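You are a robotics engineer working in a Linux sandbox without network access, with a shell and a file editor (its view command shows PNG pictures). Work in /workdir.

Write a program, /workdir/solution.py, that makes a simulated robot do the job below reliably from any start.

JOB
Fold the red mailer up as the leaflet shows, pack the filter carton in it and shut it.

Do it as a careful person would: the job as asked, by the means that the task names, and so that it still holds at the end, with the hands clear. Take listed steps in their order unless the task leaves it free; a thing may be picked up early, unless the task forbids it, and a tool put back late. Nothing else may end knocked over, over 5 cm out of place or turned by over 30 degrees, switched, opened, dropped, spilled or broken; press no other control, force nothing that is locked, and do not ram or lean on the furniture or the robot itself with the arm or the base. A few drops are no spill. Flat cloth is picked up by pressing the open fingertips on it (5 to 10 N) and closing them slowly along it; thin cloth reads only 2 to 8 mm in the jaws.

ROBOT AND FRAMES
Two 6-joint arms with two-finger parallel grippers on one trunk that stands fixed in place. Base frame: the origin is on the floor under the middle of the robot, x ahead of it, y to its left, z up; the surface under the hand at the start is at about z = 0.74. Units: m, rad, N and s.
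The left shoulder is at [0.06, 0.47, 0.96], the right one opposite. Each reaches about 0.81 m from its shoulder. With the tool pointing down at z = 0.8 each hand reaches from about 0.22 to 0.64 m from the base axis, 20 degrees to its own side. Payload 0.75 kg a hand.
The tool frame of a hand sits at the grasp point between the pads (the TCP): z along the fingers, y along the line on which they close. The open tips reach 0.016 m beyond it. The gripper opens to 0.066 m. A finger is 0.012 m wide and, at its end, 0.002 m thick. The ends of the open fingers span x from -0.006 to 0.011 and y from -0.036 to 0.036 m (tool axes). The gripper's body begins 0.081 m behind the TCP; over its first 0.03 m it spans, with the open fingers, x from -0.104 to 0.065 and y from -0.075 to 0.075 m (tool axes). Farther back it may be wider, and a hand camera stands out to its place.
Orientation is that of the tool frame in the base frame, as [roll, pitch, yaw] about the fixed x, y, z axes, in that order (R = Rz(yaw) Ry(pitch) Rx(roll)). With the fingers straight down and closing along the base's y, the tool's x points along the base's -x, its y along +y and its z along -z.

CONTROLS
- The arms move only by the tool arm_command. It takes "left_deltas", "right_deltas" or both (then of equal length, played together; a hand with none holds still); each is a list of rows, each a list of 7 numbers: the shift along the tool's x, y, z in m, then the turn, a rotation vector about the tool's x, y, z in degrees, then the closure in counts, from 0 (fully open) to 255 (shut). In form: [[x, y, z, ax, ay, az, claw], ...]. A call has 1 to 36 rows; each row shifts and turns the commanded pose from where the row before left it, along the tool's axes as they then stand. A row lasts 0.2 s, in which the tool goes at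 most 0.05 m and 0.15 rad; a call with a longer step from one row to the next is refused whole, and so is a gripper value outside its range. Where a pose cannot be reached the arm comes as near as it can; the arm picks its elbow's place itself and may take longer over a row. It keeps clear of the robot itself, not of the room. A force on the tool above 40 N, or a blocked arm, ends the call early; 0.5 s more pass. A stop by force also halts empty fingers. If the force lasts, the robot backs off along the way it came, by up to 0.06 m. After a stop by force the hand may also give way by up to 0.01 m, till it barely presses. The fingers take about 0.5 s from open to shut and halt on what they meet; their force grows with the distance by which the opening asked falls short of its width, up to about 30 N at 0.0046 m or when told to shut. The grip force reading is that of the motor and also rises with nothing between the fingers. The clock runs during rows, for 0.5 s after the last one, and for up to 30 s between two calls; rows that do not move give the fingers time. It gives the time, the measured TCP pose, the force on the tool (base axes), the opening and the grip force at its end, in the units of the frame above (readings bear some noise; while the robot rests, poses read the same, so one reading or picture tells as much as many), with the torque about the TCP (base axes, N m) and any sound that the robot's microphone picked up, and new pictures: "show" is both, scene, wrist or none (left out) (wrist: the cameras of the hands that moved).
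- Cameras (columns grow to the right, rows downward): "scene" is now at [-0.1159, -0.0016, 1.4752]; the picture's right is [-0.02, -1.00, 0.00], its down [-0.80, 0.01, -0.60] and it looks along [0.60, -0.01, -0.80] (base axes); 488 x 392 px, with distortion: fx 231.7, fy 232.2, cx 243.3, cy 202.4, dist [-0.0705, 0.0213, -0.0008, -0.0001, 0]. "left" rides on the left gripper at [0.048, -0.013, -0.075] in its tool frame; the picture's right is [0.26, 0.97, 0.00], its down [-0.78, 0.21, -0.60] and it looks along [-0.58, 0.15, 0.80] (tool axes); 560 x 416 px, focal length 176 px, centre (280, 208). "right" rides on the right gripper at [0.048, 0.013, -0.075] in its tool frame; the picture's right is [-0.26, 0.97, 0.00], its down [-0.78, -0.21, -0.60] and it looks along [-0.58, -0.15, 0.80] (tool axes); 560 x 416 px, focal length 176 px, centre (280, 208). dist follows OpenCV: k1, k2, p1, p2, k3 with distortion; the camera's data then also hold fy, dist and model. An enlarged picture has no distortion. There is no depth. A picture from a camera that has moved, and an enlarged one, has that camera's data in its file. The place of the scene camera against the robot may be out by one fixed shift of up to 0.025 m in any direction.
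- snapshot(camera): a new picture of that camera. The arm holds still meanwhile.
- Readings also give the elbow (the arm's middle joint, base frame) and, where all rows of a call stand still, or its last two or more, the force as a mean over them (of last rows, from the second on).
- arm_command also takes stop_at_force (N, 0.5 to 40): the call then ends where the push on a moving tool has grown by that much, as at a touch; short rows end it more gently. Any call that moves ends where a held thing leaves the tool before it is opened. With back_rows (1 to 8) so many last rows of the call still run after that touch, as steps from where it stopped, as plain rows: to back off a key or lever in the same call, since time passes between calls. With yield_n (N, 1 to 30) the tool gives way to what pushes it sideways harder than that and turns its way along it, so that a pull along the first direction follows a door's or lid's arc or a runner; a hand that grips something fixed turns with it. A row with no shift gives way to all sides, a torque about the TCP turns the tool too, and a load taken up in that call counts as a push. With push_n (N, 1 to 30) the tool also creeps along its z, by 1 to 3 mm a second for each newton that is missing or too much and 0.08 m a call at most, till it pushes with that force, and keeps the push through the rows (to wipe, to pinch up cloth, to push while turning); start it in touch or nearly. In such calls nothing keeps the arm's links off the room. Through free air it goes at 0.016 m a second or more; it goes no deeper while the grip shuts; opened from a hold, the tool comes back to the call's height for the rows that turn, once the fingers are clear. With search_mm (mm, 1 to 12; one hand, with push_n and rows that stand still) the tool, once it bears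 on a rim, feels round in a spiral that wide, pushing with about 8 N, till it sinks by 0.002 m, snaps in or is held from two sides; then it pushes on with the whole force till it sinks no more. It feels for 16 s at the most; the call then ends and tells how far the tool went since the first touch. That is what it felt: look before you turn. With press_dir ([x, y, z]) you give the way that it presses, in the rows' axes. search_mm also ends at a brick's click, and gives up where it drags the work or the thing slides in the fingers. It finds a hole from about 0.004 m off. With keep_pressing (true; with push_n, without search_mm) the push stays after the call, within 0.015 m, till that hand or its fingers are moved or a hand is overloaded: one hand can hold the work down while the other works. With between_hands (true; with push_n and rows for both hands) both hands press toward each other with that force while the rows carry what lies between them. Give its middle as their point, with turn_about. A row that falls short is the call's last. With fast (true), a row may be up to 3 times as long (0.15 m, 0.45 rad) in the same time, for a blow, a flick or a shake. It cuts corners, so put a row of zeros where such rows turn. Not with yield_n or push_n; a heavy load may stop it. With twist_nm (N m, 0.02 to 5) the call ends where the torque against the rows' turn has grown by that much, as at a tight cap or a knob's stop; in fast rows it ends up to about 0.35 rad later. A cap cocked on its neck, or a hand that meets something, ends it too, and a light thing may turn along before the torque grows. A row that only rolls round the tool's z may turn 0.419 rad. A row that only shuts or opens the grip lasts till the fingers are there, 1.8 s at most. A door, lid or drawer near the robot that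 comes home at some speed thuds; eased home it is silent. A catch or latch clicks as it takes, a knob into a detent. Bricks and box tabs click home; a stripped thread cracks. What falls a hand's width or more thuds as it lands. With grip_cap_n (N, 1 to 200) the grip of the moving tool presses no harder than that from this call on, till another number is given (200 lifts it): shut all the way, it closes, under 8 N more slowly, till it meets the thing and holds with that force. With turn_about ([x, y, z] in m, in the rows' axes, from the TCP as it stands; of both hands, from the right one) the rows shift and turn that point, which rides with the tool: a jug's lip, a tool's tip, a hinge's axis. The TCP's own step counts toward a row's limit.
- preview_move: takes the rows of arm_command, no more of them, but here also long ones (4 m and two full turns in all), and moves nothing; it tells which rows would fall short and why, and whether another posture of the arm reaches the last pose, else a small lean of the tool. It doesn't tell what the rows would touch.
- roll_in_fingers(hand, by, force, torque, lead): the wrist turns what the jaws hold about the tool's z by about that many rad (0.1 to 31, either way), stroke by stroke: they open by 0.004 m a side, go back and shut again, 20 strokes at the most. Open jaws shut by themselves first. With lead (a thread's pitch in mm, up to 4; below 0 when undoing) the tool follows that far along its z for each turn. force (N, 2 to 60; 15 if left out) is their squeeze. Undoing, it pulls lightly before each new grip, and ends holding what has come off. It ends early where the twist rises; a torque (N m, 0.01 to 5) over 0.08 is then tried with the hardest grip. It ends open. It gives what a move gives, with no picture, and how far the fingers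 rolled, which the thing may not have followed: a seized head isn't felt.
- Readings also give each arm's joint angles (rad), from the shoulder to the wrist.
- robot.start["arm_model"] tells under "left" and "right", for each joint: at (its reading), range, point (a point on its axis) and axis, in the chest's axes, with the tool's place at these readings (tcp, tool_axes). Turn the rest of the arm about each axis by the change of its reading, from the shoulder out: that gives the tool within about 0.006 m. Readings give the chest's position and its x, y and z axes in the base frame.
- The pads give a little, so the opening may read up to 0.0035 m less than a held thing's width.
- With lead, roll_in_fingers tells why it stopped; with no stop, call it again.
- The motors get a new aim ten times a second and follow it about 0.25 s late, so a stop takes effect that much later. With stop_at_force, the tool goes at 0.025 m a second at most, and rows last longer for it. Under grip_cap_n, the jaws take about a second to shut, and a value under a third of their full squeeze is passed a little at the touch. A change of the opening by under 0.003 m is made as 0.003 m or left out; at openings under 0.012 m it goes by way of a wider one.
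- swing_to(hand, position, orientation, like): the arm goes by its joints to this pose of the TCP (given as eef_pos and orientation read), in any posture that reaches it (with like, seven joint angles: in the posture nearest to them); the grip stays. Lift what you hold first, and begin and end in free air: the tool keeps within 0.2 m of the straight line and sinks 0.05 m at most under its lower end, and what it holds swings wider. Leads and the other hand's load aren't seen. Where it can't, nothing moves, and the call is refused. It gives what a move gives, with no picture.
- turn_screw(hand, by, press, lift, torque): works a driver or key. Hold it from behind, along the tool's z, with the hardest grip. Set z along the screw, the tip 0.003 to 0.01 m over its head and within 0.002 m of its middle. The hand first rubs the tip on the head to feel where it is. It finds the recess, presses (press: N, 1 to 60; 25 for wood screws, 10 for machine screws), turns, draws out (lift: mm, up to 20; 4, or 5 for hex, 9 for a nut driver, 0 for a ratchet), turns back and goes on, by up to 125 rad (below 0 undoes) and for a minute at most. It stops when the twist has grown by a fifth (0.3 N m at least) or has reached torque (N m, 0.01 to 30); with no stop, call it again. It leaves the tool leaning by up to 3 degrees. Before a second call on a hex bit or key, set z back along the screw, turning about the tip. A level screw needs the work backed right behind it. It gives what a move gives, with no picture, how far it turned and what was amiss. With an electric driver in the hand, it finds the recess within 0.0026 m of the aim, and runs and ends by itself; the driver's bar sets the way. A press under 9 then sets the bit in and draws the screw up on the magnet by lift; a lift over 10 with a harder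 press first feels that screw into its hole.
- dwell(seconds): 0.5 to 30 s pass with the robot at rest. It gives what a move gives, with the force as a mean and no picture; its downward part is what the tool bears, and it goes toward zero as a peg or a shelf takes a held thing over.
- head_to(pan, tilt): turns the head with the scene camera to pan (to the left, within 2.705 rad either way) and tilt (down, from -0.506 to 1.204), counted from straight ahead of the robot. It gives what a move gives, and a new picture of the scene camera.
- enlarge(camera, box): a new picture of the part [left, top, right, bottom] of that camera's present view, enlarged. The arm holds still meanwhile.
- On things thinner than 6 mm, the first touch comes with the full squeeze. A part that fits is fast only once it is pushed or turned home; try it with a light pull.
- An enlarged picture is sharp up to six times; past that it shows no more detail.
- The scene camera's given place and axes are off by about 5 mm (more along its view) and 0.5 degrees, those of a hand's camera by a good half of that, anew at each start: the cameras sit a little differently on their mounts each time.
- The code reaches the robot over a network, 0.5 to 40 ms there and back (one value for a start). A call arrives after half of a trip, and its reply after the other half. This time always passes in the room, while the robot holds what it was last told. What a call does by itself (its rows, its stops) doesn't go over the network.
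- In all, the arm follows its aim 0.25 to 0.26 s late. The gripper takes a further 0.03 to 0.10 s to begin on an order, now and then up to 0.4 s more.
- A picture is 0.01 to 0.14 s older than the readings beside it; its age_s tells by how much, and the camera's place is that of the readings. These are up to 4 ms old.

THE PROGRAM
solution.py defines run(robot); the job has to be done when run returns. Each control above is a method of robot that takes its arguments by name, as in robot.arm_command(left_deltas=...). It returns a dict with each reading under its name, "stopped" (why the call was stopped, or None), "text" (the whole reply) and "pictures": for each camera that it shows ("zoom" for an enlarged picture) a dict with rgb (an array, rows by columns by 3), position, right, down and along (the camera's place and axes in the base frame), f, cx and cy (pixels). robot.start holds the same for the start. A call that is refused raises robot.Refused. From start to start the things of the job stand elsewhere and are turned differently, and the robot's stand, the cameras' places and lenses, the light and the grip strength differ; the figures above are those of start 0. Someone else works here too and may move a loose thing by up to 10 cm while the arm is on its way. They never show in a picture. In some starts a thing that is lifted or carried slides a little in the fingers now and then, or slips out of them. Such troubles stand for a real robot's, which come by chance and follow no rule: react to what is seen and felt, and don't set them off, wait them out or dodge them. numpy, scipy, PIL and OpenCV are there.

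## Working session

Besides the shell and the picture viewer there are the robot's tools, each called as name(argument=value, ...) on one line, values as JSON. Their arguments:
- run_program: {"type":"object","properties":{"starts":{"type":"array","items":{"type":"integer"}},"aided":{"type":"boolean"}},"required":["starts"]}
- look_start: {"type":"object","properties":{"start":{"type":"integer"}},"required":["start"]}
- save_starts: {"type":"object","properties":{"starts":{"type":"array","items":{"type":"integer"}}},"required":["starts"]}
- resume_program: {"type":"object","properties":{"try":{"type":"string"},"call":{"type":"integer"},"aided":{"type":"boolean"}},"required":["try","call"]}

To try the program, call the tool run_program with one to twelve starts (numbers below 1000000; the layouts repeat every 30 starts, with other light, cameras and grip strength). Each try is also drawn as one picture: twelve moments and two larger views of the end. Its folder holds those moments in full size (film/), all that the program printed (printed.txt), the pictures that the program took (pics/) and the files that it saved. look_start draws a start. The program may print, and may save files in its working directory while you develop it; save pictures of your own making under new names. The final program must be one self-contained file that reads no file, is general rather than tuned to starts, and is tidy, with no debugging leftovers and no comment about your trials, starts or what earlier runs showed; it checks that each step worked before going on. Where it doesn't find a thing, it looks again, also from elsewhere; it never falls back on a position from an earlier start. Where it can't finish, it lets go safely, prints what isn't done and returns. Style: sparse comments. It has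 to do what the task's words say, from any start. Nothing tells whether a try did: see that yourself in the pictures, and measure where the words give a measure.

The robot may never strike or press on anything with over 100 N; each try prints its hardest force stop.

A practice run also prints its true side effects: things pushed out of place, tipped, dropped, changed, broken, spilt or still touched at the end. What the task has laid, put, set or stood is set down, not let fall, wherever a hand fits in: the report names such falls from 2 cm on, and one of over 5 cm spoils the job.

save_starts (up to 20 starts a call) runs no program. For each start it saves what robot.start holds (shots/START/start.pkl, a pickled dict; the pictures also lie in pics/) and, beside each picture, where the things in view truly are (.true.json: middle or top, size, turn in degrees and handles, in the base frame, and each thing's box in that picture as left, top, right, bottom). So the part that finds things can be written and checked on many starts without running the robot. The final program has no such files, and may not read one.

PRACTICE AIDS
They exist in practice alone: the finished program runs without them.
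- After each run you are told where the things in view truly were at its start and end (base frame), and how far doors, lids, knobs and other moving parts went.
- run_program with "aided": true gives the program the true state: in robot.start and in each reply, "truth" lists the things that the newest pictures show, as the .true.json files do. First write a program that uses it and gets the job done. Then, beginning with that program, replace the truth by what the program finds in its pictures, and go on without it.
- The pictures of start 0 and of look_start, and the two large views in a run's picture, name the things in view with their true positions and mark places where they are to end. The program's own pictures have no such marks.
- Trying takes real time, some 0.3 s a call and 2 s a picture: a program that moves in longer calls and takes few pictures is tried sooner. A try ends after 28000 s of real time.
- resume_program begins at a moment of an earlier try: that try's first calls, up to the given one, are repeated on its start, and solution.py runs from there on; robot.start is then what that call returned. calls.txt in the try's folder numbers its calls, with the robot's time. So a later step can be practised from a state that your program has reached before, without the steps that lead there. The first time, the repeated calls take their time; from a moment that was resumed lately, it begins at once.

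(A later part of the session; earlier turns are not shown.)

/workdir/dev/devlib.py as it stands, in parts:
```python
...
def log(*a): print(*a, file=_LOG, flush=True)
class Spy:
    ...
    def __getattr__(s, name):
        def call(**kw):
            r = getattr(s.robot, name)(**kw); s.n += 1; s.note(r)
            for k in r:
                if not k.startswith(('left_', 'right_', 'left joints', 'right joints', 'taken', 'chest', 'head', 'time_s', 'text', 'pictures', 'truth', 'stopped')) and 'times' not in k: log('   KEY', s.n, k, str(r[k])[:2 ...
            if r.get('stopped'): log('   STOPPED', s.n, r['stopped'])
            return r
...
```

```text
truly, at the end (base frame, m): red mailer middle [0.408, 0.006, 0.741], turned -94.0 degrees; filter carton middle [0.414, 0.002, 0.757], turned -4.0 degrees; red mailer inside top [0.412, 0.005, 0.743], turned -94.0 degrees; red mailer left wall top middle [0.414, 0.091, 0.795], turned to 82.6 degrees (shut 90.0, open 0.0); red mailer right wall top middle [0.402, -0.079, 0.795], turned to 84.5 degrees (shut 90.0, open 0.0); red mailer left front ear middle [0.384, 0.092, 0.767], turned to 89.4 degrees (shut 90.0, open 0.0); red mailer left outer wall middle [0.414, 0.094, 0.768], turned to 89.5 degrees (shut 90.0, open 0.0); red mailer right front ear middle [0.373, -0.077, 0.767], turned to 89.4 degrees (shut 90.0, open 0.0); red mailer left inner wall middle [0.413, 0.087, 0.77], turned to 96.5 degrees (shut 90.0, open 0.0); red mailer left lid wing middle [0.414, 0.082, 0.773], turned to 89.6 degrees (shut 90.0, open 0.0); red mailer right outer wall middle [0.402, -0.083, 0.768], turned to 89.5 degrees (shut 90.0, open 0.0); red mailer right inner wall middle [0.403, -0.076, 0.769], turned to 94.7 degrees (shut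 90.0, open 0.0); red mailer right lid wing middle [0.403, -0.072, 0.773], turned to 88.8 degrees (shut 90.0, open 0.0); red mailer left back ear middle [0.442, 0.089, 0.766], turned to 89.5 degrees (shut 90.0, open 0.0); red mailer right back ear middle [0.431, -0.081, 0.766], turned to 89.4 degrees (shut 90.0, open 0.0); hair towel middle [0.426, 0.526, 0.763], its own corners [[0.406, 0.517, 0.745], [0.532, 0.429, 0.748], [0.517, 0.61, 0.745], [0.315, 0.662, 0.745]], 33% lying open
truly, parts that move: red mailer right lid wing turns from 90 (shut) to 0 (open) degrees: 0 at the start, -3.2 to 148 on the way, 88.8 at the end; red mailer right back ear turns from 90 (shut) to 0 (open) degrees: 0 at the start, -15.3 to 141.9 on the way, 89.4 at the end; red mailer front wall turns from 90 (shut) to 0 (open) degrees: 0 at the start, 0 to 140.9 on the way, 89.1 at the end; red mailer left front ear turns from 90 (shut) to 0 (open) degrees: -0 at the start, -13 to 145.8 on the way, 89.4 at the end; red mailer left outer wall turns from 90 (shut) to 0 (open) degrees: -0 at the start, -0 to 90.4 on the way, 89.5 at the end; red mailer right inner wall turns from 90 (shut) to 0 (open) degrees: 0 at the start, 0 to 99.2 on the way, 94.7 at the end; red mailer right wall top turns from 90 (shut) to 0 (open) degrees: -0 at the start, -0 to 98.3 on the way, 84.5 at the end; red mailer left wall top turns from 90 (shut) to 0 (open) degrees: -0 at the start, -0.1 to 94.6 on the way, 82.6 at the end
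stages done; robot s 923.3

start 25: the program ran to its end; ended at 875 s after 363 calls; force stops 0; side effects: none; picture: runs/054_start25/film.png
truly, at the start (base frame, m): red mailer middle [0.428, -0.05, 0.741], turned 38.0 degrees; filter carton middle [0.335, -0.271, 0.754], turned 117.0 degrees; red mailer inside top [0.425, -0.047, 0.743], turned 38.0 degrees; red mailer left front ear middle [0.39, -0.177, 0.741], turned to -0.0 degrees (shut 90.0, open 0.0); red mailer left inner wall middle [0.291, -0.157, 0.741], turned to -0.0 degrees (shut 90.0, open 0.0); red mailer left wall top middle [0.313, -0.139, 0.741], turned to -0.0 degrees (shut 90.0, open 0.0); red mailer left lid wing middle [0.256, 0.013, 0.741], turned to 0.0 degrees (shut 90.0, open 0.0); red mailer lid middle [0.333, 0.072, 0.741], turned to -0.0 degrees (shut 90.0, open 0.0); red mailer left outer wall middle [0.337, -0.121, 0.741], turned to -0.0 degrees (shut 90.0, open 0.0); red mailer tuck flap middle [0.288, 0.129, 0.741], turned to -0.0 degrees (shut 90.0, open 0.0); red mailer back wall middle [0.38, 0.011, 0.741], turned to -0.0 degrees (shut 90.0, open 0.0); red mailer left back ear middle [0.296, -0.056, 0.741], turned to 0.0 degrees (shut 90.0, open 0.0); red mailer right lid wing middle [0.408, 0.131, 0.741], turned to 0.0 degrees (shut 90.0, open 0.0); red mailer front wall middle [0.475, -0.111, 0.741], turned to 0.0 degrees (shut 90.0, open 0.0); red mailer right back ear middle [0.465, 0.076, 0.741], turned to 0.0 degrees (shut 90.0, open 0.0); red mailer right outer wall middle [0.518, 0.021, 0.741], turned to -0.0 degrees (shut 90.0, open 0.0)
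truly, at the end (base frame, m): red mailer middle [0.38, 0.023, 0.741], turned -92.0 degrees; filter carton middle [0.387, 0.023, 0.757], turned 176.0 degrees; red mailer inside top [0.384, 0.023, 0.743], turned -92.0 degrees; red mailer left wall top middle [0.383, 0.108, 0.795], turned to 82.6 degrees (shut 90.0, open 0.0); red mailer left front ear middle [0.353, 0.109, 0.767], turned to 89.4 degrees (shut 90.0, open 0.0); red mailer right wall top middle [0.378, -0.063, 0.795], turned to 82.0 degrees (shut 90.0, open 0.0); red mailer left outer wall middle [0.383, 0.111, 0.768], turned to 89.5 degrees (shut 90.0, open 0.0); red mailer left inner wall middle [0.383, 0.104, 0.77], turned to 96.6 degrees (shut 90.0, open 0.0); red mailer left lid wing middle [0.383, 0.1, 0.773], turned to 89.2 degrees (shut 90.0, open 0.0); red mailer right front ear middle [0.348, -0.062, 0.767], turned to 89.4 degrees (shut 90.0, open 0.0); red mailer right outer wall middle [0.378, -0.066, 0.768], turned to 89.5 degrees (shut 90.0, open 0.0); red mailer right inner wall middle [0.378, -0.059, 0.77], turned to 97.1 degrees (shut 90.0, open 0.0); red mailer right lid wing middle [0.379, -0.055, 0.773], turned to 88.9 degrees (shut 90.0, open 0.0); red mailer left back ear middle [0.411, 0.107, 0.766], turned to 89.4 degrees (shut 90.0, open 0.0); red mailer right back ear middle [0.406, -0.063, 0.766], turned to 89.4 degrees (shut 90.0, open 0.0); hair towel middle [0.426, 0.526, 0.763], its own corners [[0.406, 0.517, 0.745], [0.532, 0.429, 0.748], [0.517, 0.61, 0.745], [0.315, 0.662, 0.745]], 33% lying open
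truly, parts that move: red mailer left front ear turns from 90 (shut) to 0 (open) degrees: -0 at the start, -13.8 to 146.1 on the way, 89.4 at the end; red mailer left inner wall turns from 90 (shut) to 0 (open) degrees: -0 at the start, -0 to 107.7 on the way, 96.6 at the end; red mailer left wall top turns from 90 (shut) to 0 (open) degrees: -0 at the start, -0.1 to 92.7 on the way, 82.6 at the end; red mailer left lid wing turns from 90 (shut) to 0 (open) degrees: 0 at the start, 0 to 149.5 on the way, 89.2 at the end; red mailer lid turns from 90 (shut) to 0 (open) degrees: -0 at the start, -5.4 to 91.5 on the way, 91.5 at the end; red mailer left outer wall turns from 90 (shut) to 0 (open) degrees: -0 at the start, -0.1 to 90.4 on the way, 89.5 at the end; red mailer tuck flap turns from 90 (shut) to 0 (open) degrees: -0 at the start, -0 to 111.6 on the way, 88 at the end; red mailer back wall turns from 90 (shut) to 0 (open) degrees: -0 at the start, -0.2 to 142.7 on the way, 91.2 at the end
stages done; robot s 875.2
```

```bash
cd /workdir; cp -r src src_v3; for s in 0 13; do echo "=== $s"; awk '/stage 6/{f=1} f' runs/054_start$s/log.txt | tail -n 22 | cut -c1-260; done; for s in 2; do echo "=== $s"; awk '/stage 4/{f=1} f' runs/054_start$s/log.txt | cut -c1-260; done
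```

```text
=== 0
[250] squeezed l [-85.1 -17.3  21.3] err[-0.6 -0.3 -2.7] rot[-0.3  0.1  0.1] F[-5.4 -4.   0.9] w8.4 | d[ 0.1 -2.8] 0 z2 t0 Ltop=74 Linner=106
[251] eased l [-86.5 -17.9  18.9] err[-2.  -0.9 -5.1] rot[-0.4  0.7  0.2] F[-4.6 -3.8  1. ] w13.2 | d[-0.9 -2.8] 0 z1 t0 Ltop=76 Linner=103
[252] pinched l [-86.3 -17.9  18.9] err[-1.8 -0.9 -5.1] rot[-0.4  0.8  0. ] F[-2.3 -0.6  6.4] w8.8 | d[-0.9 -2.8] 0 z1 t0 Ltop=77
[253] down 12 l [-86.2 -18.   18.7] err[-1.7 -1.  -4.3] rot[-0.4  0.8  0. ] F[-2.1 -0.8 11.1] w8.8 | d[-0.9 -2.8] 0 z1 t0 
   KEY 254 heard click
[254] down 16 l [-86.  -18.1  17.6] err[-1.5 -1.1 -3.4] rot[-0.2  0.5 -0. ] F[ 2.3  2.9 17.1] w9.0 | d[-0.9 -2.8] 0 z1 t0 Louter=90 Ltop=81 Linner=100
[255] down 19 l [-86.3 -18.5  15.3] err[-1.8 -1.5 -2.7] rot[ 0.   0.2 -0. ] F[ 5.4  4.7 17.8] w9.2 | d[-0.9 -2.8] 0 z2 t0 front=88 back=88 Ltop=84 Linner=97
[259] t616 SEEN [407.4  10.3] -90 h0.96 front=89 back=88 tuck=15 Louter=90 Lwing=4 Rfear=86 Rbear=85 | off[-0.9 -1.4] 0.0 
[259] == to lock the side walls  | d[-0.9 -1.4] 0 z1 t0 Linner=96
[263] gripped l [-46.  -51.8  32.2] err[4.  0.4 0.9] rot[ 0.2 -0.4 -0.2] F[-1.1 -0.4  0.9] w2.0 | d[ 0.1 -0.4] 0 z2 t0 
[264] lifted l [-50.6 -51.8  36.6] err[ 1.6  0.3 -0.3] rot[ 0.1  0.5 -0. ] F[ 5.1  4.2 -2.7] w2.0 | d[-1.9 -0.4] 0 z9 t3 front=89
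   KEY 267 stops so far 1, the hardest at 40 N
   STOPPED 267 stopped in row 3 (right hand): the force on the tool passed its limit at 40 N (the readings are from after the stop); the commanded pose is now the measured one
[267] stopped: stopped in row 3 (right hand): the force on the tool passed its limit at 40 N (the readings are from after the stop); the commanded pose is now the measured one  | d[-2.9 -1.4] 0 z9 t4 
   KEY 268 stops so far 1, the hardest at 40 N
   KEY 269 stops so far 1, the hardest at 40 N
   KEY 270 stops so far 1, the hardest at 40 N
   KEY 271 stops so far 1, the hardest at 40 N
[272] t645 SEEN [407.7  13.2] -89 h0.95 front=90 back=88 tuck=15 Louter=90 Lwing=4 Rfear=85 Rbear=85 | off[-1.  -0.8] -0.3 
GAVE UP the robot did not manage to lock the side walls
== checkpoint fail at call 272, t=645.0
done: calls 272 real 1013
=== 13
[303] eased r [ 85.2 -18.8  19.2] err[ 0.7 -1.8 -4.8] rot[-0.5 -0.5  0.1] F[ 5.3 -3.5  0.9] w12.9 | d[ -6.5 -11.2] 8 z1 t0 
   KEY 304 stops so far 1, the hardest at 40 N
[304] pinched r [ 84.9 -19.3  19.1] err[ 0.4 -2.3 -4.9] rot[-0.6 -0.4 -0.1] F[ 3.1 -1.   4. ] w2.2 | d[ -6.5 -11.2] 8 z1 t0 front=89
   KEY 305 stops so far 1, the hardest at 40 N
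[305] down 12 r [ 84.6 -18.8  18.3] err[ 0.1 -1.8 -4.7] rot[-0.5 -0.3 -0.1] F[ 2.5 -0.   8.3] w2.4 | d[ -6.5 -11.2] 8 z1 t0 front=90
   KEY 306 stops so far 1, the hardest at 40 N
[306] down 16 r [ 85.4 -18.7  16.2] err[ 0.9 -1.7 -4.8] rot[-0.2 -0.3 -0.3] F[-4.2  4.3 14.2] w2.4 | d[ -6.5 -11.2] 8 z2 t1 front=92 Rfear=81
   KEY 307 stops so far 1, the hardest at 40 N
[307] down 19 r [ 85.6 -18.8  15. ] err[ 1.1 -1.8 -3. ] rot[-0.2 -0.2 -0.4] F[-2.7  3.8 16.6] w2.6 | d[ -6.5 -11.2] 8 z2 t0 
   KEY 308 stops so far 1, the hardest at 40 N
[308] down 21 r [ 86.2 -20.1   9.9] err[ 1.7 -3.1 -5.1] rot[-0.6 -0.3 -0.6] F[ 0.4  0.9 15.6] w2.7 | d[ -5.5 -12.2] 8 z2 t0 
   KEY 309 stops so far 1, the hardest at 40 N
[309] down 22 r [ 87.  -21.1   6.6] err[ 2.5 -4.1 -5.4] rot[-0.8 -0.5 -0.6] F[-1.1  3.7 16.3] w2.7 | d[ -5.5 -12.2] 9 z2 t0 Rfear=80
   KEY 310 stops so far 1, the hardest at 40 N
[310] down 25 r [ 86.4 -21.6   3.4] err[ 1.9 -4.6 -6.6] rot[-0.5 -0.1 -0.6] F[-3.3  4.7 18.7] w2.6 | d[ -5.5 -13.2] 9 z2 t0 
   KEY 311 stops so far 1, the hardest at 40 N
   KEY 312 stops so far 1, the hardest at 40 N
   KEY 313 stops so far 1, the hardest at 40 N
[314] t722 SEEN [390.4  19.2] -81 h0.93 front=91 back=88 tuck=16 Louter=90 Lwing=5 Rfear=81 Rbear=84 | off[-0.4 -0.8] -0.0 
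GAVE UP the robot did not manage to lock the side walls
== checkpoint fail at call 314, t=722.5
done: calls 314 real 1156
=== 2
#### stage 4 fold the ears in
   KEY 163 stops so far 1, the hardest at 40 N
   KEY 165 stops so far 1, the hardest at 40 N
   KEY 166 stops so far 1, the hardest at 40 N
[166] gripped r [ 38.6 -55.   33.5] err[-1.4 -0.1 -1.7] rot[0.1 0.1 0.2] F[-0.2 -0.8  0.9] w10.8 | d[-0.8 -1.1] 1 z2 t0 
   JUMP 167 red mailer [0.353, -0.048, 0.742] -29.0 -> [0.415, 0.003, 0.742] -89.0 1 hands [[0.3182, 0.2997, 0.9531], [0.3602, -0.0373, 0.7908]]
   KEY 167 stops so far 1, the hardest at 40 N
[167] steered r [ 0.8 13.4 35.5] err[-0.8 -0.5  0.4] rot[-0.1 -0.   0.3] F[-1.  -7.8  1.8] w2.2 | d[27.7 74. ] -59 z2 t1 front=86 back=82
   KEY 168 stops so far 1, the hardest at 40 N
[169] t337 SEEN [405.7  12.2] -90 h0.93 front=85 back=81 tuck=15 | off[ 0.4 -0.5] 0.2 
   KEY 170 stops so far 1, the hardest at 40 N
[170] == to fold the ears in  | d[ 0.4 -0.5] 0 z1 t0 front=84
   KEY 171 stops so far 1, the hardest at 40 N
   KEY 173 stops so far 1, the hardest at 40 N
   KEY 174 stops so far 1, the hardest at 40 N
   KEY 175 stops so far 1, the hardest at 40 N
   KEY 176 stops so far 1, the hardest at 40 N
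[176] at ear r [110.9 -73.5  27.3] err[ 0.5 -0.4 -0.7] rot[ 0.1 -0.  -0.1] F[ 2.9 -3.2  2.4] w0.0 | d[ 0.4 -0.5] 0 z1 t0 
   KEY 177 stops so far 1, the hardest at 40 N
   KEY 178 stops so far 1, the hardest at 40 N
[178] peak r [ 62.9 -31.1  28.9] err[-1.5 -0.9  0.9] rot[-0.3  0.3  0.1] F[ 3.4 -3.   2.5] w0.0 | d[ 0.4 -0.5] 0 z1 t0 front=75 Rfear=139
   KEY 179 stops so far 1, the hardest at 40 N
[179] dwelt r [ 60.6 -30.2  28.9] err[-3.8 -0.   0.9] rot[-0.   0.2  0.2] F[0.9 0.7 1.9] w0.0 | d[ 0.4 -1.5] 0 z1 t0 Rfear=140
   KEY 180 stops so far 1, the hardest at 40 N
[180] released r [ 99.5 -24.4  26.8] err[-0.   2.  -1.2] rot[ 0.  -0.  -0.2] F[-3.2  4.8 -3.9] w0.0 | d[ 0.4 -1.5] 0 z1 t0 Rfear=84
   KEY 181 stops so far 1, the hardest at 40 N
   KEY 182 stops so far 1, the hardest at 40 N
   KEY 183 stops so far 1, the hardest at 40 N
[183] at ear r [109.7  74.2  29.8] err[-0.6 -0.6  1.8] rot[-0.1 -0.   0.3] F[ 2.4 -5.4  2.2] w0.0 | d[ 0.4 -1.5] 0 z1 t0 
   KEY 184 stops so far 1, the hardest at 40 N
   KEY 185 stops so far 1, the hardest at 40 N
[185] peak r [64.3 33.1 29.3] err[0.7 0.3 1.3] rot[0.4 0.1 0.2] F[ 4.1 -4.6  3.1] w0.0 | d[ 0.4 -1.5] 0 z1 t0 back=71 Rbear=136
   KEY 186 stops so far 1, the hardest at 40 N
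[186] dwelt r [62.5 34.5 28.9] err[-1.1  1.7  0.9] rot[ 0.4 -0.1 -0.1] F[ 1.3 -2.3  1.7] w0.0 | d[ 0.4 -0.5] 0 z1 t0 Rbear=141
   KEY 187 stops so far 1, the hardest at 40 N
[187] released r [101.5  28.8  28.7] err[1.4 0.6 0.7] rot[ 0.  -0.1 -0.3] F[ 2.5 -4.3  2.6] w0.0 | d[ 0.4 -0.5] 0 z1 t0 Rbear=84
   KEY 188 stops so far 1, the hardest at 40 N
   KEY 189 stops so far 1, the hardest at 40 N
   KEY 190 stops so far 1, the hardest at 40 N
   KEY 191 stops so far 1, the hardest at 40 N
[192] t418 SEEN [405.   12.8] -90 h0.94 front=75 back=71 tuck=17 Rfear=84 Rbear=84 | off[ 0.1 -0.9] 0.2 
[192] == to fold the ears in  | d[ 0.1 -0.9] 0 z1 t0 
   KEY 193 stops so far 1, the hardest at 40 N
   KEY 195 stops so far 1, the hardest at 40 N
   KEY 196 stops so far 1, the hardest at 40 N
   KEY 197 stops so far 1, the hardest at 40 N
   KEY 198 stops so far 1, the hardest at 40 N
[198] at ear l [-110.   -76.6   28.2] err[0.3 1.2 0.2] rot[-0.1 -0.  -0. ] F[-2.3 -2.6  2.2] w0.0 | d[ 0.1 -0.9] 0 z1 t0 
   KEY 199 stops so far 1, the hardest at 40 N
   KEY 200 stops so far 1, the hardest at 40 N
[200] peak l [-63.  -36.6  28.7] err[ 1.3 -1.7  0.7] rot[-0.3 -0.4 -0.1] F[-3.8 -2.2  2.3] w0.0 | d[ 0.1 -0.9] 0 z1 t0 front=73 Lfear=145
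   KEY 201 stops so far 1, the hardest at 40 N
[201] dwelt l [-61.5 -35.9  28.3] err[ 2.9 -1.   0.3] rot[-0.  -0.4 -0.1] F[-0.9 -0.9  1.4] w0.0 | d[ 0.1 -0.9] 0 z1 t0 Lfear=146
   KEY 202 stops so far 1, the hardest at 40 N
[202] released l [-100.1  -30.9   27.4] err[-0.5  0.1 -0.6] rot[0.2 0.  0.1] F[ 2.   3.6 -3.9] w0.0 | d[ 0.1 -0.9] 0 z1 t0 Lfear=87
   KEY 203 stops so far 1, the hardest at 40 N
   KEY 204 stops so far 1, the hardest at 40 N
   KEY 205 stops so far 1, the hardest at 40 N
[205] at ear l [-109.2   79.8   28. ] err[1.1 0.2 0. ] rot[ 0.2 -0.1  0. ] F[-2.1 -5.6  1.7] w0.0 | d[ 0.1 -0.9] 0 z1 t0 
   KEY 206 stops so far 1, the hardest at 40 N
   KEY 207 stops so far 1, the hardest at 40 N
[207] peak l [-64.5  38.4  28.7] err[-0.9  0.8  0.7] rot[ 0.1 -0.   0.3] F[-4.2 -3.6  1.7] w0.0 | d[ 0.1 -0.9] 0 z1 t0 back=68 Lbear=143
   KEY 208 stops so far 1, the hardest at 40 N
[208] dwelt l [-63.1  39.4  28.5] err[0.5 1.8 0.5] rot[0.2 0.  0.3] F[-1.4 -2.3  2. ] w0.0 | d[ 0.1 -0.9] 0 z1 t0 Lbear=147
   KEY 209 stops so far 1, the hardest at 40 N
[209] released l [-101.3   32.9   27.8] err[-1.2 -0.1 -0.2] rot[ 0.1 -0.   0.5] F[-1.8 -4.3  2.4] w0.0 | d[ 0.1 -0.9] 0 z1 t0 Lbear=87
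   KEY 210 stops so far 1, the hardest at 40 N
   KEY 211 stops so far 1, the hardest at 40 N
   KEY 212 stops so far 1, the hardest at 40 N
   KEY 213 stops so far 1, the hardest at 40 N
[214] t504 SEEN [406.1  13.9] -90 h0.94 front=73 back=69 tuck=17 Lfear=88 Lbear=88 Rfear=84 Rbear=85 | off[ 0.1 -1. ] 0.3 
== checkpoint 4 at call 214, t=503.6
#### stage 5 set the walls upright
[214] == to set the walls upright  | d[ 0.1 -1. ] 0 z1 t0 
   KEY 215 stops so far 1, the hardest at 40 N
   KEY 217 stops so far 1, the hardest at 40 N
   KEY 218 stops so far 1, the hardest at 40 N
GAVE UP the left arm cannot reach where it has to go
== checkpoint fail at call 218, t=518.2
   KEY 219 stops so far 1, the hardest at 40 N
done: calls 219 real 760
```

```bash
cd /workdir && awk '/stage 7/{f=1} f' runs/054_start9/log.txt | cut -c1-300; grep -h "JUMP" runs/054_start*/log.txt | wc -l; grep "STOPPED" runs/054_start*/log.txt | cut -c1-220
```

```text
#### stage 7 pack the carton
[281] carton in the box 0.40 [60.  -0.1  2.7] 54  | d[-0.7 -1.9] 0 z1 t0 Rinner=98
[281] == to pack the carton  | d[-0.7 -1.9] 0 z1 t0 
[283] CARTON [ 510.7 -264.7] 95 s2.00 h0.82 off[-0.1 -1.1] 1.0
[285] CARTON [ 510.8 -264.7] 95 s0.00 h0.82 off[-0.1 -1. ] 1.0
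   JUMP 286 filter carton [0.502, -0.257, 0.754] 96.0 -> [0.483, -0.178, 0.754] 90.0 0 hands [[0.2941, 0.3117, 0.9552], [0.5066, -0.259, 0.7725]]
[287] took r [273.9 105.7  13. ] err[ 1.2  0.1 -2. ] rot[-0.   0.  -0.2] F[ 1.3 -1.1  0.3] w0.0 | d[-0.7 -1.9] 0 z1 t0 
[287] stopped: the carton is not between the fingers  | d[-0.7 -1.9] 0 z1 t0 
[290] t673 SEEN [404.4   7.8] -90 h0.96 front=90 back=88 tuck=15 Louter=90 Lwing=5 Router=90 | off[-0.7 -1.9] 0.3 
[291] carton in the box 0.39 [60.  -2.6  2.7] 54  | d[-0.7 -1.9] 0 z1 t0 
[291] == to pack the carton  | d[-0.7 -1.9] 0 z1 t0 
[293] CARTON [ 492.  -186.6] 91 s2.08 h0.78 off[ 0.8 -0.2] -0.0
[295] CARTON [ 492.1 -186.5] 91 s0.00 h0.77 off[ 0.7 -0.1] -0.1
[297] took r [196.   88.8  13.9] err[ 1.4  1.7 -1.1] rot[ 0.3 -0.1  0.2] F[ 0.4 -0.5  8.1] w49.0 | d[-0.7 -1.9] 0 z1 t0 
   JUMP 298 filter carton [0.483, -0.179, 0.754] 90.0 -> [0.482, -0.18, 0.769] 90.0 0 hands [[0.2943, 0.3118, 0.9553], [0.4877, -0.1823, 0.7857]]
   JUMP 299 red mailer [0.395, 0.017, 0.741] -90.0 -> [0.325, 0.026, 0.741] -138.0 0 hands [[0.2943, 0.3118, 0.9552], [0.3784, -0.1508, 0.7886]]
   JUMP 299 filter carton [0.482, -0.18, 0.769] 90.0 -> [0.382, -0.15, 0.774] 179.0 14 hands [[0.2943, 0.3118, 0.9552], [0.3784, -0.1508, 0.7886]]
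   JUMP 300 red mailer [0.325, 0.026, 0.741] -138.0 -> [0.296, 0.126, 0.742] -119.0 0 hands [[0.2943, 0.3118, 0.9552], [0.3764, 0.0139, 0.8415]]
   JUMP 300 filter carton [0.382, -0.15, 0.774] 179.0 -> [0.38, 0.013, 0.828] 180.0 14 hands [[0.2943, 0.3118, 0.9552], [0.3764, 0.0139, 0.8415]]
[300] over r [  1.  -16.   88.4] err[ 1.  -1.2 -0.9] rot[-0.3  0.1 -0.2] F[ 8.6 -3.7  0.1] w49.0 | d[-109.1 -101.6] -29 z2 t0 back=90 lid=3 Rwing=1
   JUMP 301 red mailer [0.296, 0.126, 0.742] -119.0 -> [0.304, 0.14, 0.746] -118.0 6 hands [[0.2943, 0.3118, 0.9552], [0.3973, 0.0273, 0.8299]]
   JUMP 301 filter carton [0.38, 0.013, 0.828] 180.0 -> [0.4, 0.028, 0.817] -180.0 16 hands [[0.2943, 0.3118, 0.9552], [0.3973, 0.0273, 0.8299]]
   JUMP 302 red mailer [0.304, 0.14, 0.746] -118.0 -> [0.326, 0.128, 0.784] -118.0 58 hands [[0.2943, 0.3118, 0.9552], [0.3983, 0.0204, 0.7945]]
   JUMP 302 filter carton [0.4, 0.028, 0.817] -180.0 -> [0.401, 0.02, 0.781] 179.0 15 hands [[0.2943, 0.3118, 0.9552], [0.3983, 0.0204, 0.7945]]
   KEY 302 stops so far 1, the hardest at 40 N
   STOPPED 302 stopped in row 2 (right hand): the force on the tool passed its limit at 40 N (the readings are from after the stop); the commanded pose is now the measured one
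[302] stopped: stopped in row 2 (right hand): the force on the tool passed its limit at 40 N (the readings are from after the stop); the commanded pose is now the measured one  | d[-111.2  -71.6] -28 z44 t58 lid=83 Ltop=95 Lwing=-20 Rtop=96 Rinner=84 Rwing=-20
   JUMP 303 red mailer [0.326, 0.128, 0.784] -118.0 -> [0.38, 0.105, 0.816] -124.0 126 hands [[0.2943, 0.3118, 0.9552], [0.4855, -0.1834, 0.7707]]
   JUMP 303 filter carton [0.401, 0.02, 0.781] 179.0 -> [0.479, -0.18, 0.754] 90.0 0 hands [[0.2943, 0.3118, 0.9552], [0.4855, -0.1834, 0.7707]]
   KEY 303 stops so far 1, the hardest at 40 N
   KEY 304 stops so far 1, the hardest at 40 N
   KEY 305 stops so far 1, the hardest at 40 N
[306] t699 SEEN [403.5  38.1] -45 h0.04 front=90 back=87 tuck=18 Louter=90 Router=90 | off[-54.2  29.7] -78.9 TRUE lid=39 TRUE Ltop=95 TRUE Linner=84 TRUE Lwing=-4 TRUE Rtop=95 TRUE Rinner=84 TRUE Rwing=-4
[307] t699 SEEN [411.6  55.5] 75 h0.16 front=39 back=83 lid=9 tuck=53 Louter=107 Lwing=-11 Router=114 Rwing=32 | off[33.6 35.9] 161.6 TRUE front=89 TRUE back=90 TRUE lid=39 TRUE tuck=16 TRUE Louter=90 TRUE Ltop=95 TRUE Linner=84 TRUE Lwing=-4 TRUE Router=90 TRUE Rtop=95 TRUE Rinner=84 TRUE Rwing=-4
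   KEY 308 stops so far 1, the hardest at 40 N
   KEY 309 stops so far 1, the hardest at 40 N
[309] t716 SEEN [445.1  81.9] 129 h0.22 front=87 back=66 tuck=21 Louter=107 Lwing=-6 Router=94 Rwing=26 | off[49.2 36.5] 107.7 TRUE back=90 TRUE lid=39 TRUE tuck=16 TRUE Louter=90 TRUE Ltop=95 TRUE Linner=84 TRUE Router=90 TRUE Rtop=95 TRUE Rinner=84 TRUE Rwing=-4
   KEY 310 stops so far 1, the hardest at 40 N
   KEY 311 stops so far 1, the hardest at 40 N
[311] t730 SEEN [415.6  47.5] 48 h0.18 front=25 back=87 lid=5 tuck=123 Louter=93 Lwing=3 Router=100 | off[17.5 55.3] -172.0 TRUE front=89 TRUE lid=39 TRUE tuck=16 TRUE Ltop=95 TRUE Linner=84 TRUE Lwing=-4 TRUE Router=90 TRUE Rtop=95 TRUE Rinner=84 TRUE Rwing=-4
GAVE UP the mailer was lost from sight
== checkpoint fail at call 311, t=730.5
done: calls 311 real 1227
147
runs/054_start0/log.txt:   STOPPED 245 stopped in row 3 (left hand): the held thing left the tool; the commanded pose is now the measured one
runs/054_start0/log.txt:   STOPPED 247 stopped in row 3 (left hand): the held thing left the tool; the commanded pose is now the measured one
runs/054_start0/log.txt:   STOPPED 248 stopped in row 1 (left hand): the held thing left the tool; the commanded pose is now the measured one
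runs/054_start0/log.txt:   STOPPED 267 stopped in row 3 (right hand): the force on the tool passed its limit at 40 N (the readings are from after the stop); the commanded pose is now the measured one
runs/054_start12/log.txt:   STOPPED 238 stopped in row 3 (left hand): the held thing left the tool; the commanded pose is now the measured one
runs/054_start12/log.txt:   STOPPED 240 stopped in row 3 (left hand): the held thing left the tool; the commanded pose is now the measured one
runs/054_start12/log.txt:   STOPPED 269 stopped in row 3 (right hand): the held thing left the tool; the commanded pose is now the measured one
runs/054_start12/log.txt:   STOPPED 271 stopped in row 3 (right hand): the held thing left the tool; the commanded pose is now the measured one
runs/054_start13/log.txt:   STOPPED 105 stopped in row 1 (right hand): the force on the tool passed its limit at 40 N (the readings are from after the stop); the commanded pose is now the measured one
runs/054_start13/log.txt:   STOPPED 270 stopped in row 3 (left hand): the held thing left the tool; the commanded pose is now the measured one
runs/054_start13/log.txt:   STOPPED 272 stopped in row 3 (left hand): the held thing left the tool; the commanded pose is now the measured one
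runs/054_start18/log.txt:   STOPPED 241 stopped in row 3 (left hand): the held thing left the tool; the commanded pose is now the measured one
runs/054_start18/log.txt:   STOPPED 271 stopped in row 3 (right hand): the held thing left the tool; the commanded pose is now the measured one
runs/054_start2/log.txt:   STOPPED 92 stopped in row 1 (right hand): the force on the tool passed its limit at 40 N (the readings are from after the stop); the commanded pose is now the measured one
runs/054_start23/log.txt:   STOPPED 270 stopped in row 3 (left hand): the held thing left the tool; the commanded pose is now the measured one
runs/054_start23/log.txt:   STOPPED 298 stopped in row 3 (right hand): the held thing left the tool; the commanded pose is now the measured one
runs/054_start23/log.txt:   STOPPED 300 stopped in row 3 (right hand): the held thing left the tool; the commanded pose is now the measured one
runs/054_start25/log.txt:   STOPPED 245 stopped in row 3 (left hand): the held thing left the tool; the commanded pose is now the measured one
runs/054_start25/log.txt:   STOPPED 275 stopped in row 3 (right hand): the held thing left the tool; the commanded pose is now the measured one
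runs/054_start3/log.txt:   STOPPED 238 stopped in row 2 (left hand): the held thing left the tool; the commanded pose is now the measured one
runs/054_start3/log.txt:   STOPPED 239 stopped in row 2 (left hand): the held thing left the tool; the commanded pose is now the measured one
runs/054_start3/log.txt:   STOPPED 267 stopped in row 3 (right hand): the held thing left the tool; the commanded pose is now the measured one
runs/054_start3/log.txt:   STOPPED 269 stopped in row 3 (right hand): the held thing left the tool; the commanded pose is now the measured one
runs/054_start4/log.txt:   STOPPED 238 stopped in row 3 (left hand): the held thing left the tool; the commanded pose is now the measured one
runs/054_start4/log.txt:   STOPPED 240 stopped in row 2 (left hand): the held thing left the tool; the commanded pose is now the measured one
runs/054_start4/log.txt:   STOPPED 241 stopped in row 2 (left hand): the held thing left the tool; the commanded pose is now the measured one
runs/054_start4/log.txt:   STOPPED 266 stopped in row 5 (right hand): the held thing left the tool; the commanded pose is now the measured one
runs/054_start4/log.txt:   STOPPED 268 stopped in row 3 (right hand): the held thing left the tool; the commanded pose is now the measured one
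runs/054_start4/log.txt:   STOPPED 270 stopped in row 3 (right hand): the held thing left the tool; the commanded pose is now the measured one
runs/054_start7/log.txt:   STOPPED 237 stopped in row 3 (left hand): the held thing left the tool; the commanded pose is now the measured one
runs/054_start7/log.txt:   STOPPED 265 stopped in row 3 (right hand): the held thing left the tool; the commanded pose is now the measured one
runs/054_start9/log.txt:   STOPPED 238 stopped in row 3 (left hand): the held thing left the tool; the commanded pose is now the measured one
runs/054_start9/log.txt:   STOPPED 240 stopped in row 3 (left hand): the held thing left the tool; the commanded pose is now the measured one
runs/054_start9/log.txt:   STOPPED 268 stopped in row 5 (right hand): the held thing left the tool; the commanded pose is now the measured one
runs/054_start9/log.txt:   STOPPED 270 stopped in row 3 (right hand): the held thing left the tool; the commanded pose is now the measured one
runs/054_start9/log.txt:   STOPPED 302 stopped in row 2 (right hand): the force on the tool passed its limit at 40 N (the readings are from after the stop); the commanded pose is now the measured one
```

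```bash
cd /workdir && sed -i "s/and 'times' not in k: log/and 'times' not in k and 'stops' not in k: log/; s/if r.get('stopped'): log('   STOPPED', s.n, r\['stopped'\])/if r.get('stopped'): log('   STOPPED', s.n, r['stopped'][:62], *(np.array(r.get(k + '_eef_pos')) * 1000 for k in ('left', 'right')))/" dev/devlib.py && cat > dev/lg.sh <<'E'
#!/bin/bash
# lg.sh RUN START from-pattern [n lines]
awk -v p="$3" '$0 ~ p {f=1} f' /workdir/runs/$1_start$2/log.txt | grep -v "stops so far\|left the tool" | head -n ${4:-30} | cut -c1-${5:-230}
E
chmod +x dev/lg.sh; ls runs/054_start0 | head -30; sed -n 262,270p runs/054_start0/calls.txt | cut -c1-300; dev/lg.sh 054 13 '^.284' 16; echo; dev/lg.sh 054 13 '^.10[0-3]' 12;  echo; dev/lg.sh 054 2 '^.8[7-9]' 12
```

```text
calls.txt
ck_0.pkl
ck_1.pkl
ck_2.pkl
ck_3.pkl
ck_4.pkl
ck_5.pkl
ck_c105.pkl
ck_c120.pkl
ck_c142.pkl
ck_c166.pkl
ck_c188.pkl
ck_c210.pkl
ck_c228.pkl
ck_c259.pkl
ck_c29.pkl
ck_c91.pkl
ck_fail.pkl
film
film.png
log.txt
pics
printed.txt
solution.py
262 622.4 s arm_command
263 623.9 s arm_command
264 624.9 s arm_command
265 629.6 s arm_command
266 631.2 s arm_command
267 632.6 s arm_command
268 634.9 s arm_command
269 636.9 s arm_command
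270 640.0 s arm_command

[103] pressed r [-44.8 -74.    1.9] err[ 0.2 -1.5 -0.4] rot[ 0.1 -0.2 -0.1] F[-0.7 -5.1 17.9] w61.0 | d[0.7 0. ] 1 z1 t0 
[104] clamped r [-44.8 -75.    2.1] err[ 0.2 -2.4 -0.2] rot[-0.3  0.  -0.1] F[-1.7 -5.9 20.1] w57.1 | d[0.7 0. ] 1 z1 t0 
   STOPPED 105 stopped in row 1 (right hand): the force on the tool passed its limit at 40 N (the readings are from after the stop); the commanded pose is now the measured one
[105] stopped: stopped in row 1 (right hand): the force on the tool passed its limit at 40 N (the readings are from after the stop); the commanded pose is now the measured one  | d[0.7 3. ] -0 z2 t0 Lfear=1
[108] t185 SEEN [380.1 -42.3] 0 h0.92  | off[ 0.4 -0.2] 0.5 
[108] == to fold the front wall up  | d[ 0.4 -0.2] 1 z2 t0 
[112] pressed r [-45.3 -74.    2.1] err[-0.3 -1.4 -0.2] rot[ 0.   0.1 -0.1] F[-0.3 -4.6 17.1] w61.9 | d[ 0.4 -0.2] 1 z1 t0 
[113] clamped r [-45.5 -75.8   2.3] err[-0.5 -3.3 -0. ] rot[-0.6  0.2 -0.2] F[-2.  -7.1 20.5] w55.1 | d[ 0.4 -0.2] 1 z1 t0 front=1
[114] pried r [-45.5 -79.9   3.9] err[-0.5 -2.9  0.2] rot[-0.3  0.2 -0.3] F[-2.1 -8.4 18.9] w44.0 | d[0.4 0.8] 1 z2 t0 front=4
[115] pried r [-45.4 -79.8   4.9] err[-0.4 -2.9 -0.2] rot[ 0.1  0.1 -0.4] F[-1.5 -6.8 19.5] w44.0 | d[0.4 0.8] 1 z2 t0 front=6
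[116] pried r [-45.1 -79.3   7.8] err[-0.1 -2.6  0. ] rot[ 0.3  0.5 -0.3] F[-3.3 -7.9 19.9] w44.0 | d[0.4 0.8] 1 z1 t0 front=11
[117] pried r [-45.3 -77.5  13. ] err[-0.3 -2.2 -0.2] rot[ 0.7  0.9 -0.7] F[ -2.8 -12.6  22.5] w44.0 | d[0.4 0.8] 1 z1 t0 front=22
```

View /workdir/runs/054_start0/film.png

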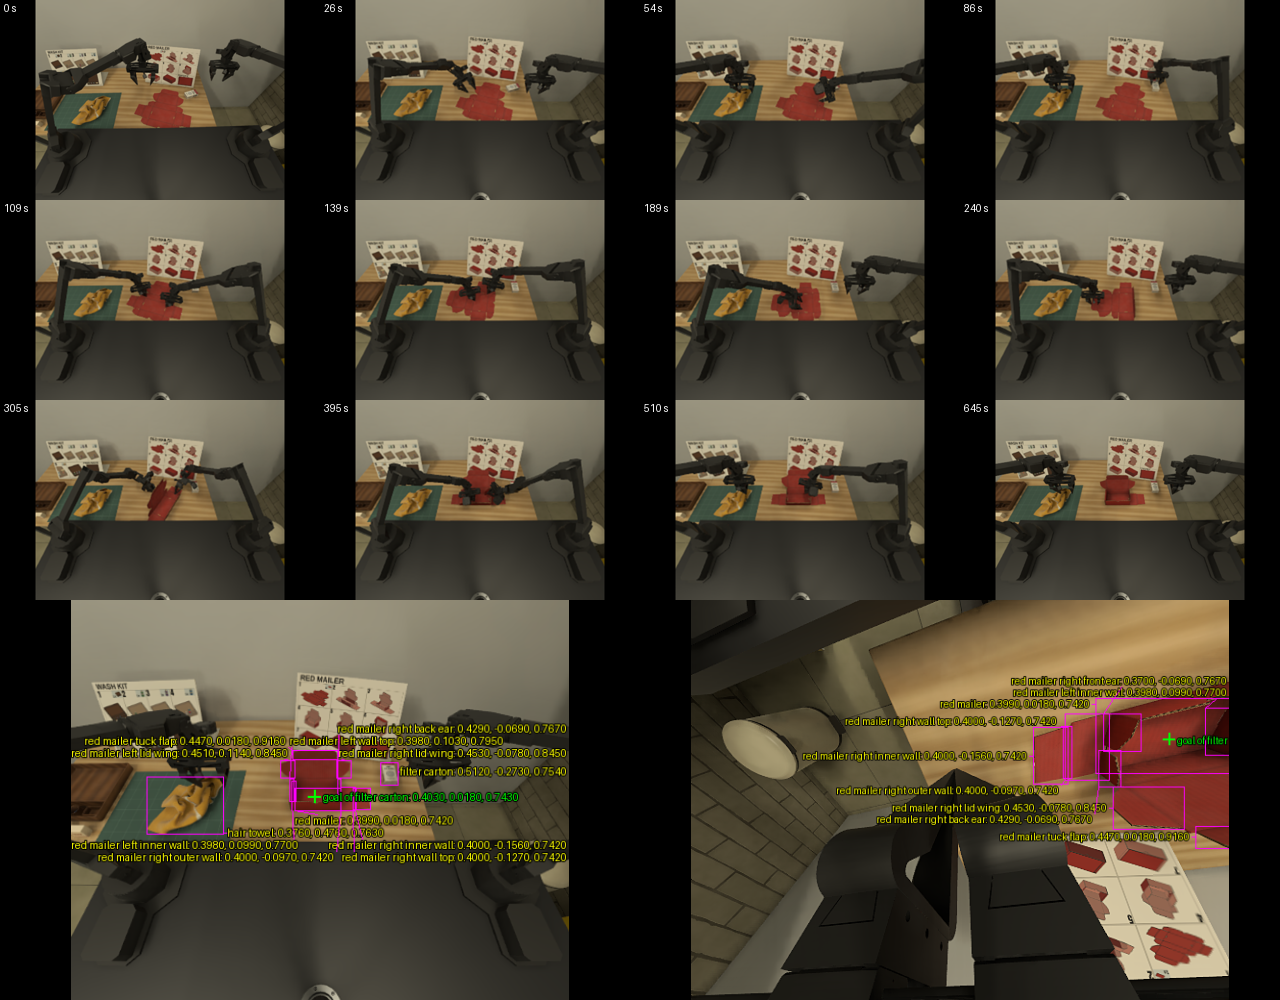

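```bash
cd /workdir && dev/lg.sh 054 13 '^.28[0-9]' 16; echo; dev/lg.sh 054 2 '^.9[01]' 3; grep -H "\] down [lr] \[.*Linner\|\] down [lr] \[.*Rinner\|\] down [lr] \[.*outer" runs/054_start*/log.txt | cut -c15-200; grep -H calibrated runs/054_start{0,13}/log.txt | cut -c15-200
```

```text
[283] t657 SEEN [402.8  11.1] -89 h0.92 front=88 back=88 tuck=16 Louter=90 Lwing=5 Rfear=83 Rbear=84 | off[-0.3 -0.3] 0.1 
[283] == to lock the side walls  | d[-0.3 -0.3] 0 z1 t0 
[287] gripped l [-49.1 -52.2  32.3] err[0.9 0.1 0.9] rot[ 0.4 -0.2 -0.4] F[-2.8 -1.9  0.5] w2.0 | d[ 0.7 -0.3] 0 z2 t0 
[288] lifted l [-53.7 -52.4  34.9] err[-1.4 -0.1 -2.1] rot[0.1 0.5 0. ] F[ 5.3  3.8 -3. ] w3.2 | d[-4.4 -1.2] 0 z3 t1 
[292] down r [190.8 -17.3  27.8] err[-0.8 -0.3 -2.1] rot[-0.3 -0.1 -0.3] F[ 0.1  0.7 -3.6] w0.0 | d[-0.3  1.7] 1 z2 t0 
[294] over r [ 77.4 -17.5  18.3] err[ 3.9 -0.5 -5.2] rot[-0.6 -0.7  0.1] F[ 3.7 -4.2  0.7] w44.0 | d[0.7 1.7] 1 z2 t0 
[298] dwelt r [ 78.7 -16.8  15.5] err[ 1.9  0.2 -3.9] rot[-0.5 -0.6 -0. ] F[ 2.7 -1.9  1.7] w36.0 | d[0.7 1.7] 1 z1 t0 
[299] rolled r [ 80.8 -16.9  19.2] err[ 1.6  0.1 -2.1] rot[-0.2 -0.4 -0. ] F[ 5.4 -4.1  1.2] w23.0 | d[-0.3  1.7] 1 z1 t0 
[300] squeezed r [ 83.1 -17.   22.6] err[ 1.1 -0.  -1.4] rot[-0.3 -0.1 -0.3] F[-5.5  4.5 -1.8] w15.0 | d[-1.3  1.7] 1 z1 t0 
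[301] squeezed r [ 85.1 -17.1  21.9] err[ 1.1 -0.1 -2.1] rot[-0.1 -0.3 -0.1] F[-6.3  4.7 -2.9] w8.0 | d[-1.3  1.7] 0 z1 t0 
   JUMP 302 red mailer [0.399, 0.023, 0.741] -89.0 -> [0.386, 0.028, 0.742] -81.0 0 hands [[0.2938, 0.3155, 0.955], [0.3765, -0.0585, 0.7784]]
[302] squeezed r [ 84.4 -18.3  22.4] err[-0.1 -1.3 -1.6] rot[ 0.   0.1 -0. ] F[ 4.8 -3.8 -0.4] w2.0 | d[ -6.5 -11.2] 8 z2 t0 Rfear=83
[303] eased r [ 85.2 -18.8  19.2] err[ 0.7 -1.8 -4.8] rot[-0.5 -0.5  0.1] F[ 5.3 -3.5  0.9] w12.9 | d[ -6.5 -11.2] 8 z1 t0 
[304] pinched r [ 84.9 -19.3  19.1] err[ 0.4 -2.3 -4.9] rot[-0.6 -0.4 -0.1] F[ 3.1 -1.   4. ] w2.2 | d[ -6.5 -11.2] 8 z1 t0 front=89
[305] down 12 r [ 84.6 -18.8  18.3] err[ 0.1 -1.8 -4.7] rot[-0.5 -0.3 -0.1] F[ 2.5 -0.   8.3] w2.4 | d[ -6.5 -11.2] 8 z1 t0 front=90
[306] down 16 r [ 85.4 -18.7  16.2] err[ 0.9 -1.7 -4.8] rot[-0.2 -0.3 -0.3] F[-4.2  4.3 14.2] w2.4 | d[ -6.5 -11.2] 8 z2 t1 front=92 Rfear=81

[90] pressed r [-44.6 -76.4   1.7] err[ 0.4 -3.9 -0.6] rot[-0.2 -0.3 -0.2] F[-2.6 -7.  17.8] w61.6 | d[ 0.1 -0.2] -0 z1 t0 
[91] clamped r [-44.6 -76.    2.1] err[ 0.4 -3.4 -0.2] rot[-0.4 -0.3 -0.1] F[-1.6 -5.7 21.4] w57.4 | d[-0.8 -1.3] 1 z1 t0 
   STOPPED 92 stopped in row 1 (right hand): the force on the tool passed its limit at 40 N (the readings are from after the stop); the commanded pose is now the measured one
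0/log.txt:[237] down l [-192.6  -16.3   29.1] err[-1.   0.7 -0.8] rot[-0.3  0.   0.2] F[-2.5 -1.9 -3.1] w0.0 | d[ 4.1 -1.8] -1 z2 t0 Louter=12 Ltop=7 Linner=6 Router=1
12/log.txt:[230] down l [-193.5  -15.9   29. ] err[-1.9  1.1 -0.9] rot[ 0.1 -0.2  0.5] F[-1.5 -0.6 -3.2] w0.0 | d[1.3 0.1] -0 z1 t0 Louter=13 Ltop=8 Linner=6 Router=1
12/log.txt:[261] down r [192.7 -16.6  26. ] err[ 1.1  0.4 -3.9] rot[-0.5 -0.2 -0.3] F[ 1.8  0.6 -3.3] w0.0 | d[-4.9  3. ] 0 z2 t1 Router=11 Rtop=6 Rinner=5
13/log.txt:[262] down l [-192.5  -16.3   28.2] err[-1.   0.7 -1.7] rot[-0.4  0.   0. ] F[-2.4 -1.2 -3.7] w0.0 | d[ 0.6 -1.8] 1 z2 t0 Louter=13 Ltop=8 Linner=7 Router=1
18/log.txt:[232] down l [-193.1  -18.    27.8] err[-1.5 -1.  -2.2] rot[-0.3  0.3  0.2] F[-1.5 -0.8 -2.9] w0.0 | d[ 4.6 -1.7] 0 z2 t0 front=88 Louter=11 Ltop=6 Linner=6 Router=1
18/log.txt:[262] down r [192.9 -17.8  25.6] err[ 1.3 -0.8 -4.3] rot[-0.7 -0.2 -0.3] F[ 1.8  0.1 -3. ] w0.0 | d[-3.8  0.4] -0 z1 t0 Router=11 Rtop=7 Rinner=6
23/log.txt:[261] down l [-193.1  -16.4   28.1] err[-1.5  0.6 -1.8] rot[-0.2 -0.1  0.2] F[-2.7 -2.3 -2.8] w0.0 | d[ 2.4 -1.3] -0 z2 t0 Louter=11 Ltop=8 Linner=7 Router=1
23/log.txt:[290] down r [193.1 -16.8  26.5] err[ 1.5  0.2 -3.4] rot[-0.3 -0.4 -0.3] F[ 1.8 -0.9 -3. ] w0.0 | d[-3.1 -0.3] 1 z2 t0 front=89 Router=11 Rtop=7 Rinner=6
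25/log.txt:[237] down l [-192.2  -15.7   28.9] err[-0.6  1.3 -1. ] rot[0.1 0.1 0.1] F[-2.9  0.1 -3.1] w0.0 | d[ 1.8 -1.7] 0 z2 t0 Louter=13 Ltop=9 Linner=8 Router=1
25/log.txt:[266] down r [192.9 -16.9  25.1] err[ 1.4  0.1 -4.8] rot[-0.5 -0.6 -0.1] F[ 1.7  0.3 -4.1] w0.0 | d[-0.9 -1.5] -0 z1 t0 Router=12 Rtop=8 Rinner=7
3/log.txt:[229] down l [-194.1  -15.4   27.9] err[-2.5  1.6 -2. ] rot[-0.1  0.2  0.2] F[-3.  -0.5 -3.1] w0.0 | d[ 2.9 -0.9] -0 z1 t0 Louter=11 Ltop=8 Linner=7 Router=1
3/log.txt:[259] down r [192.4 -17.2  27.9] err[ 0.8 -0.2 -2. ] rot[-0.5  0.  -0.2] F[ 1.  -0.7 -3.3] w0.0 | d[-1.5  1.4] 1 z2 t0 Router=14 Rtop=8 Rinner=7
4/log.txt:[230] down l [-192.2  -16.7   28.7] err[-0.6  0.3 -1.2] rot[0.1 0.1 0.4] F[-2.5 -0.7 -3.3] w0.0 | d[ 3.1 -0.8] -1 z2 t0 Louter=13 Ltop=8 Linner=7 Router=1
4/log.txt:[259] down r [192.6 -17.5  26.7] err[ 1.  -0.5 -3.2] rot[-0.3 -0.4 -0.1] F[ 1.5  0.5 -4.6] w0.0 | d[-1.2 -0.5] -1 z2 t0 Router=13 Rtop=8 Rinner=7
7/log.txt:[229] down l [-192.6  -14.9   29. ] err[-1.   2.1 -0.9] rot[-0.1  0.2  0.2] F[-2.4 -0.1 -3.7] w0.0 | d[ 0.8 -0. ] 1 z2 t0 front=86 Louter=13 Ltop=8 Linner=7 Router=1
7/log.txt:[257] down r [192.9 -17.   26.1] err[ 1.3  0.  -3.9] rot[-0.5 -0.4 -0.5] F[ 1.2  0.8 -3.8] w0.0 | d[-5.   0.9] 0 z2 t0 back=88 Router=11 Rtop=6 Rinner=6
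9/log.txt:[230] down l [-193.2  -16.5   28.4] err[-1.6  0.5 -1.5] rot[-0.1  0.2  0.3] F[-1.9  0.7 -3.7] w0.0 | d[ 2.6 -2.7] 0 z2 t0 Louter=12 Ltop=8 Linner=7 Router=1
9/log.txt:[261] down r [193.  -17.2  27.6] err[ 1.4 -0.2 -2.3] rot[-0.4 -0.4 -0.4] F[ 2.4 -0.2 -2.9] w0.0 | d[-0.7 -0.3] -1 z2 t0 front=89 Router=14 Rtop=8 Rinner=7
0/log.txt:[15] calibrated left True [1.1 2.  0.7 0.4 1.1 0.6 0.8 1.9 1.2] offs [-0.1  0.6 -0.  -1.   1.2 -0.5] hand [ 3.4 -0.  15.9] [ 0.3  0.1 -0. ]
0/log.txt:[26] calibrated right True [1.6 1.3 1.1 1.5 1.3 1.6 0.5 0.5 1. ] offs [-0.3  0.1 -0.1  1.8 -0.4  1.5] hand [ 3.6  0.2 15.5] [0.1 0.1 0.1]
13/log.txt:[15] calibrated left True [1.4 1.1 0.5 0.7 0.7 0.7 1.  0.7 1. ] offs [ 0.4 -0.2 -0.  -0.2 -1.9 -0.3] hand [ 3.4 -0.  16.3] [-0.2 -0.1  0. ]
13/log.txt:[26] calibrated right True [0.4 0.9 0.7 1.3 1.6 2.8 0.7 0.7 1.6] offs [-1.4  0.5 -0.5  3.3  1.3  0.7] hand [ 3.3  0.3 15.8] [-0.1 -0.3  0. ]
```

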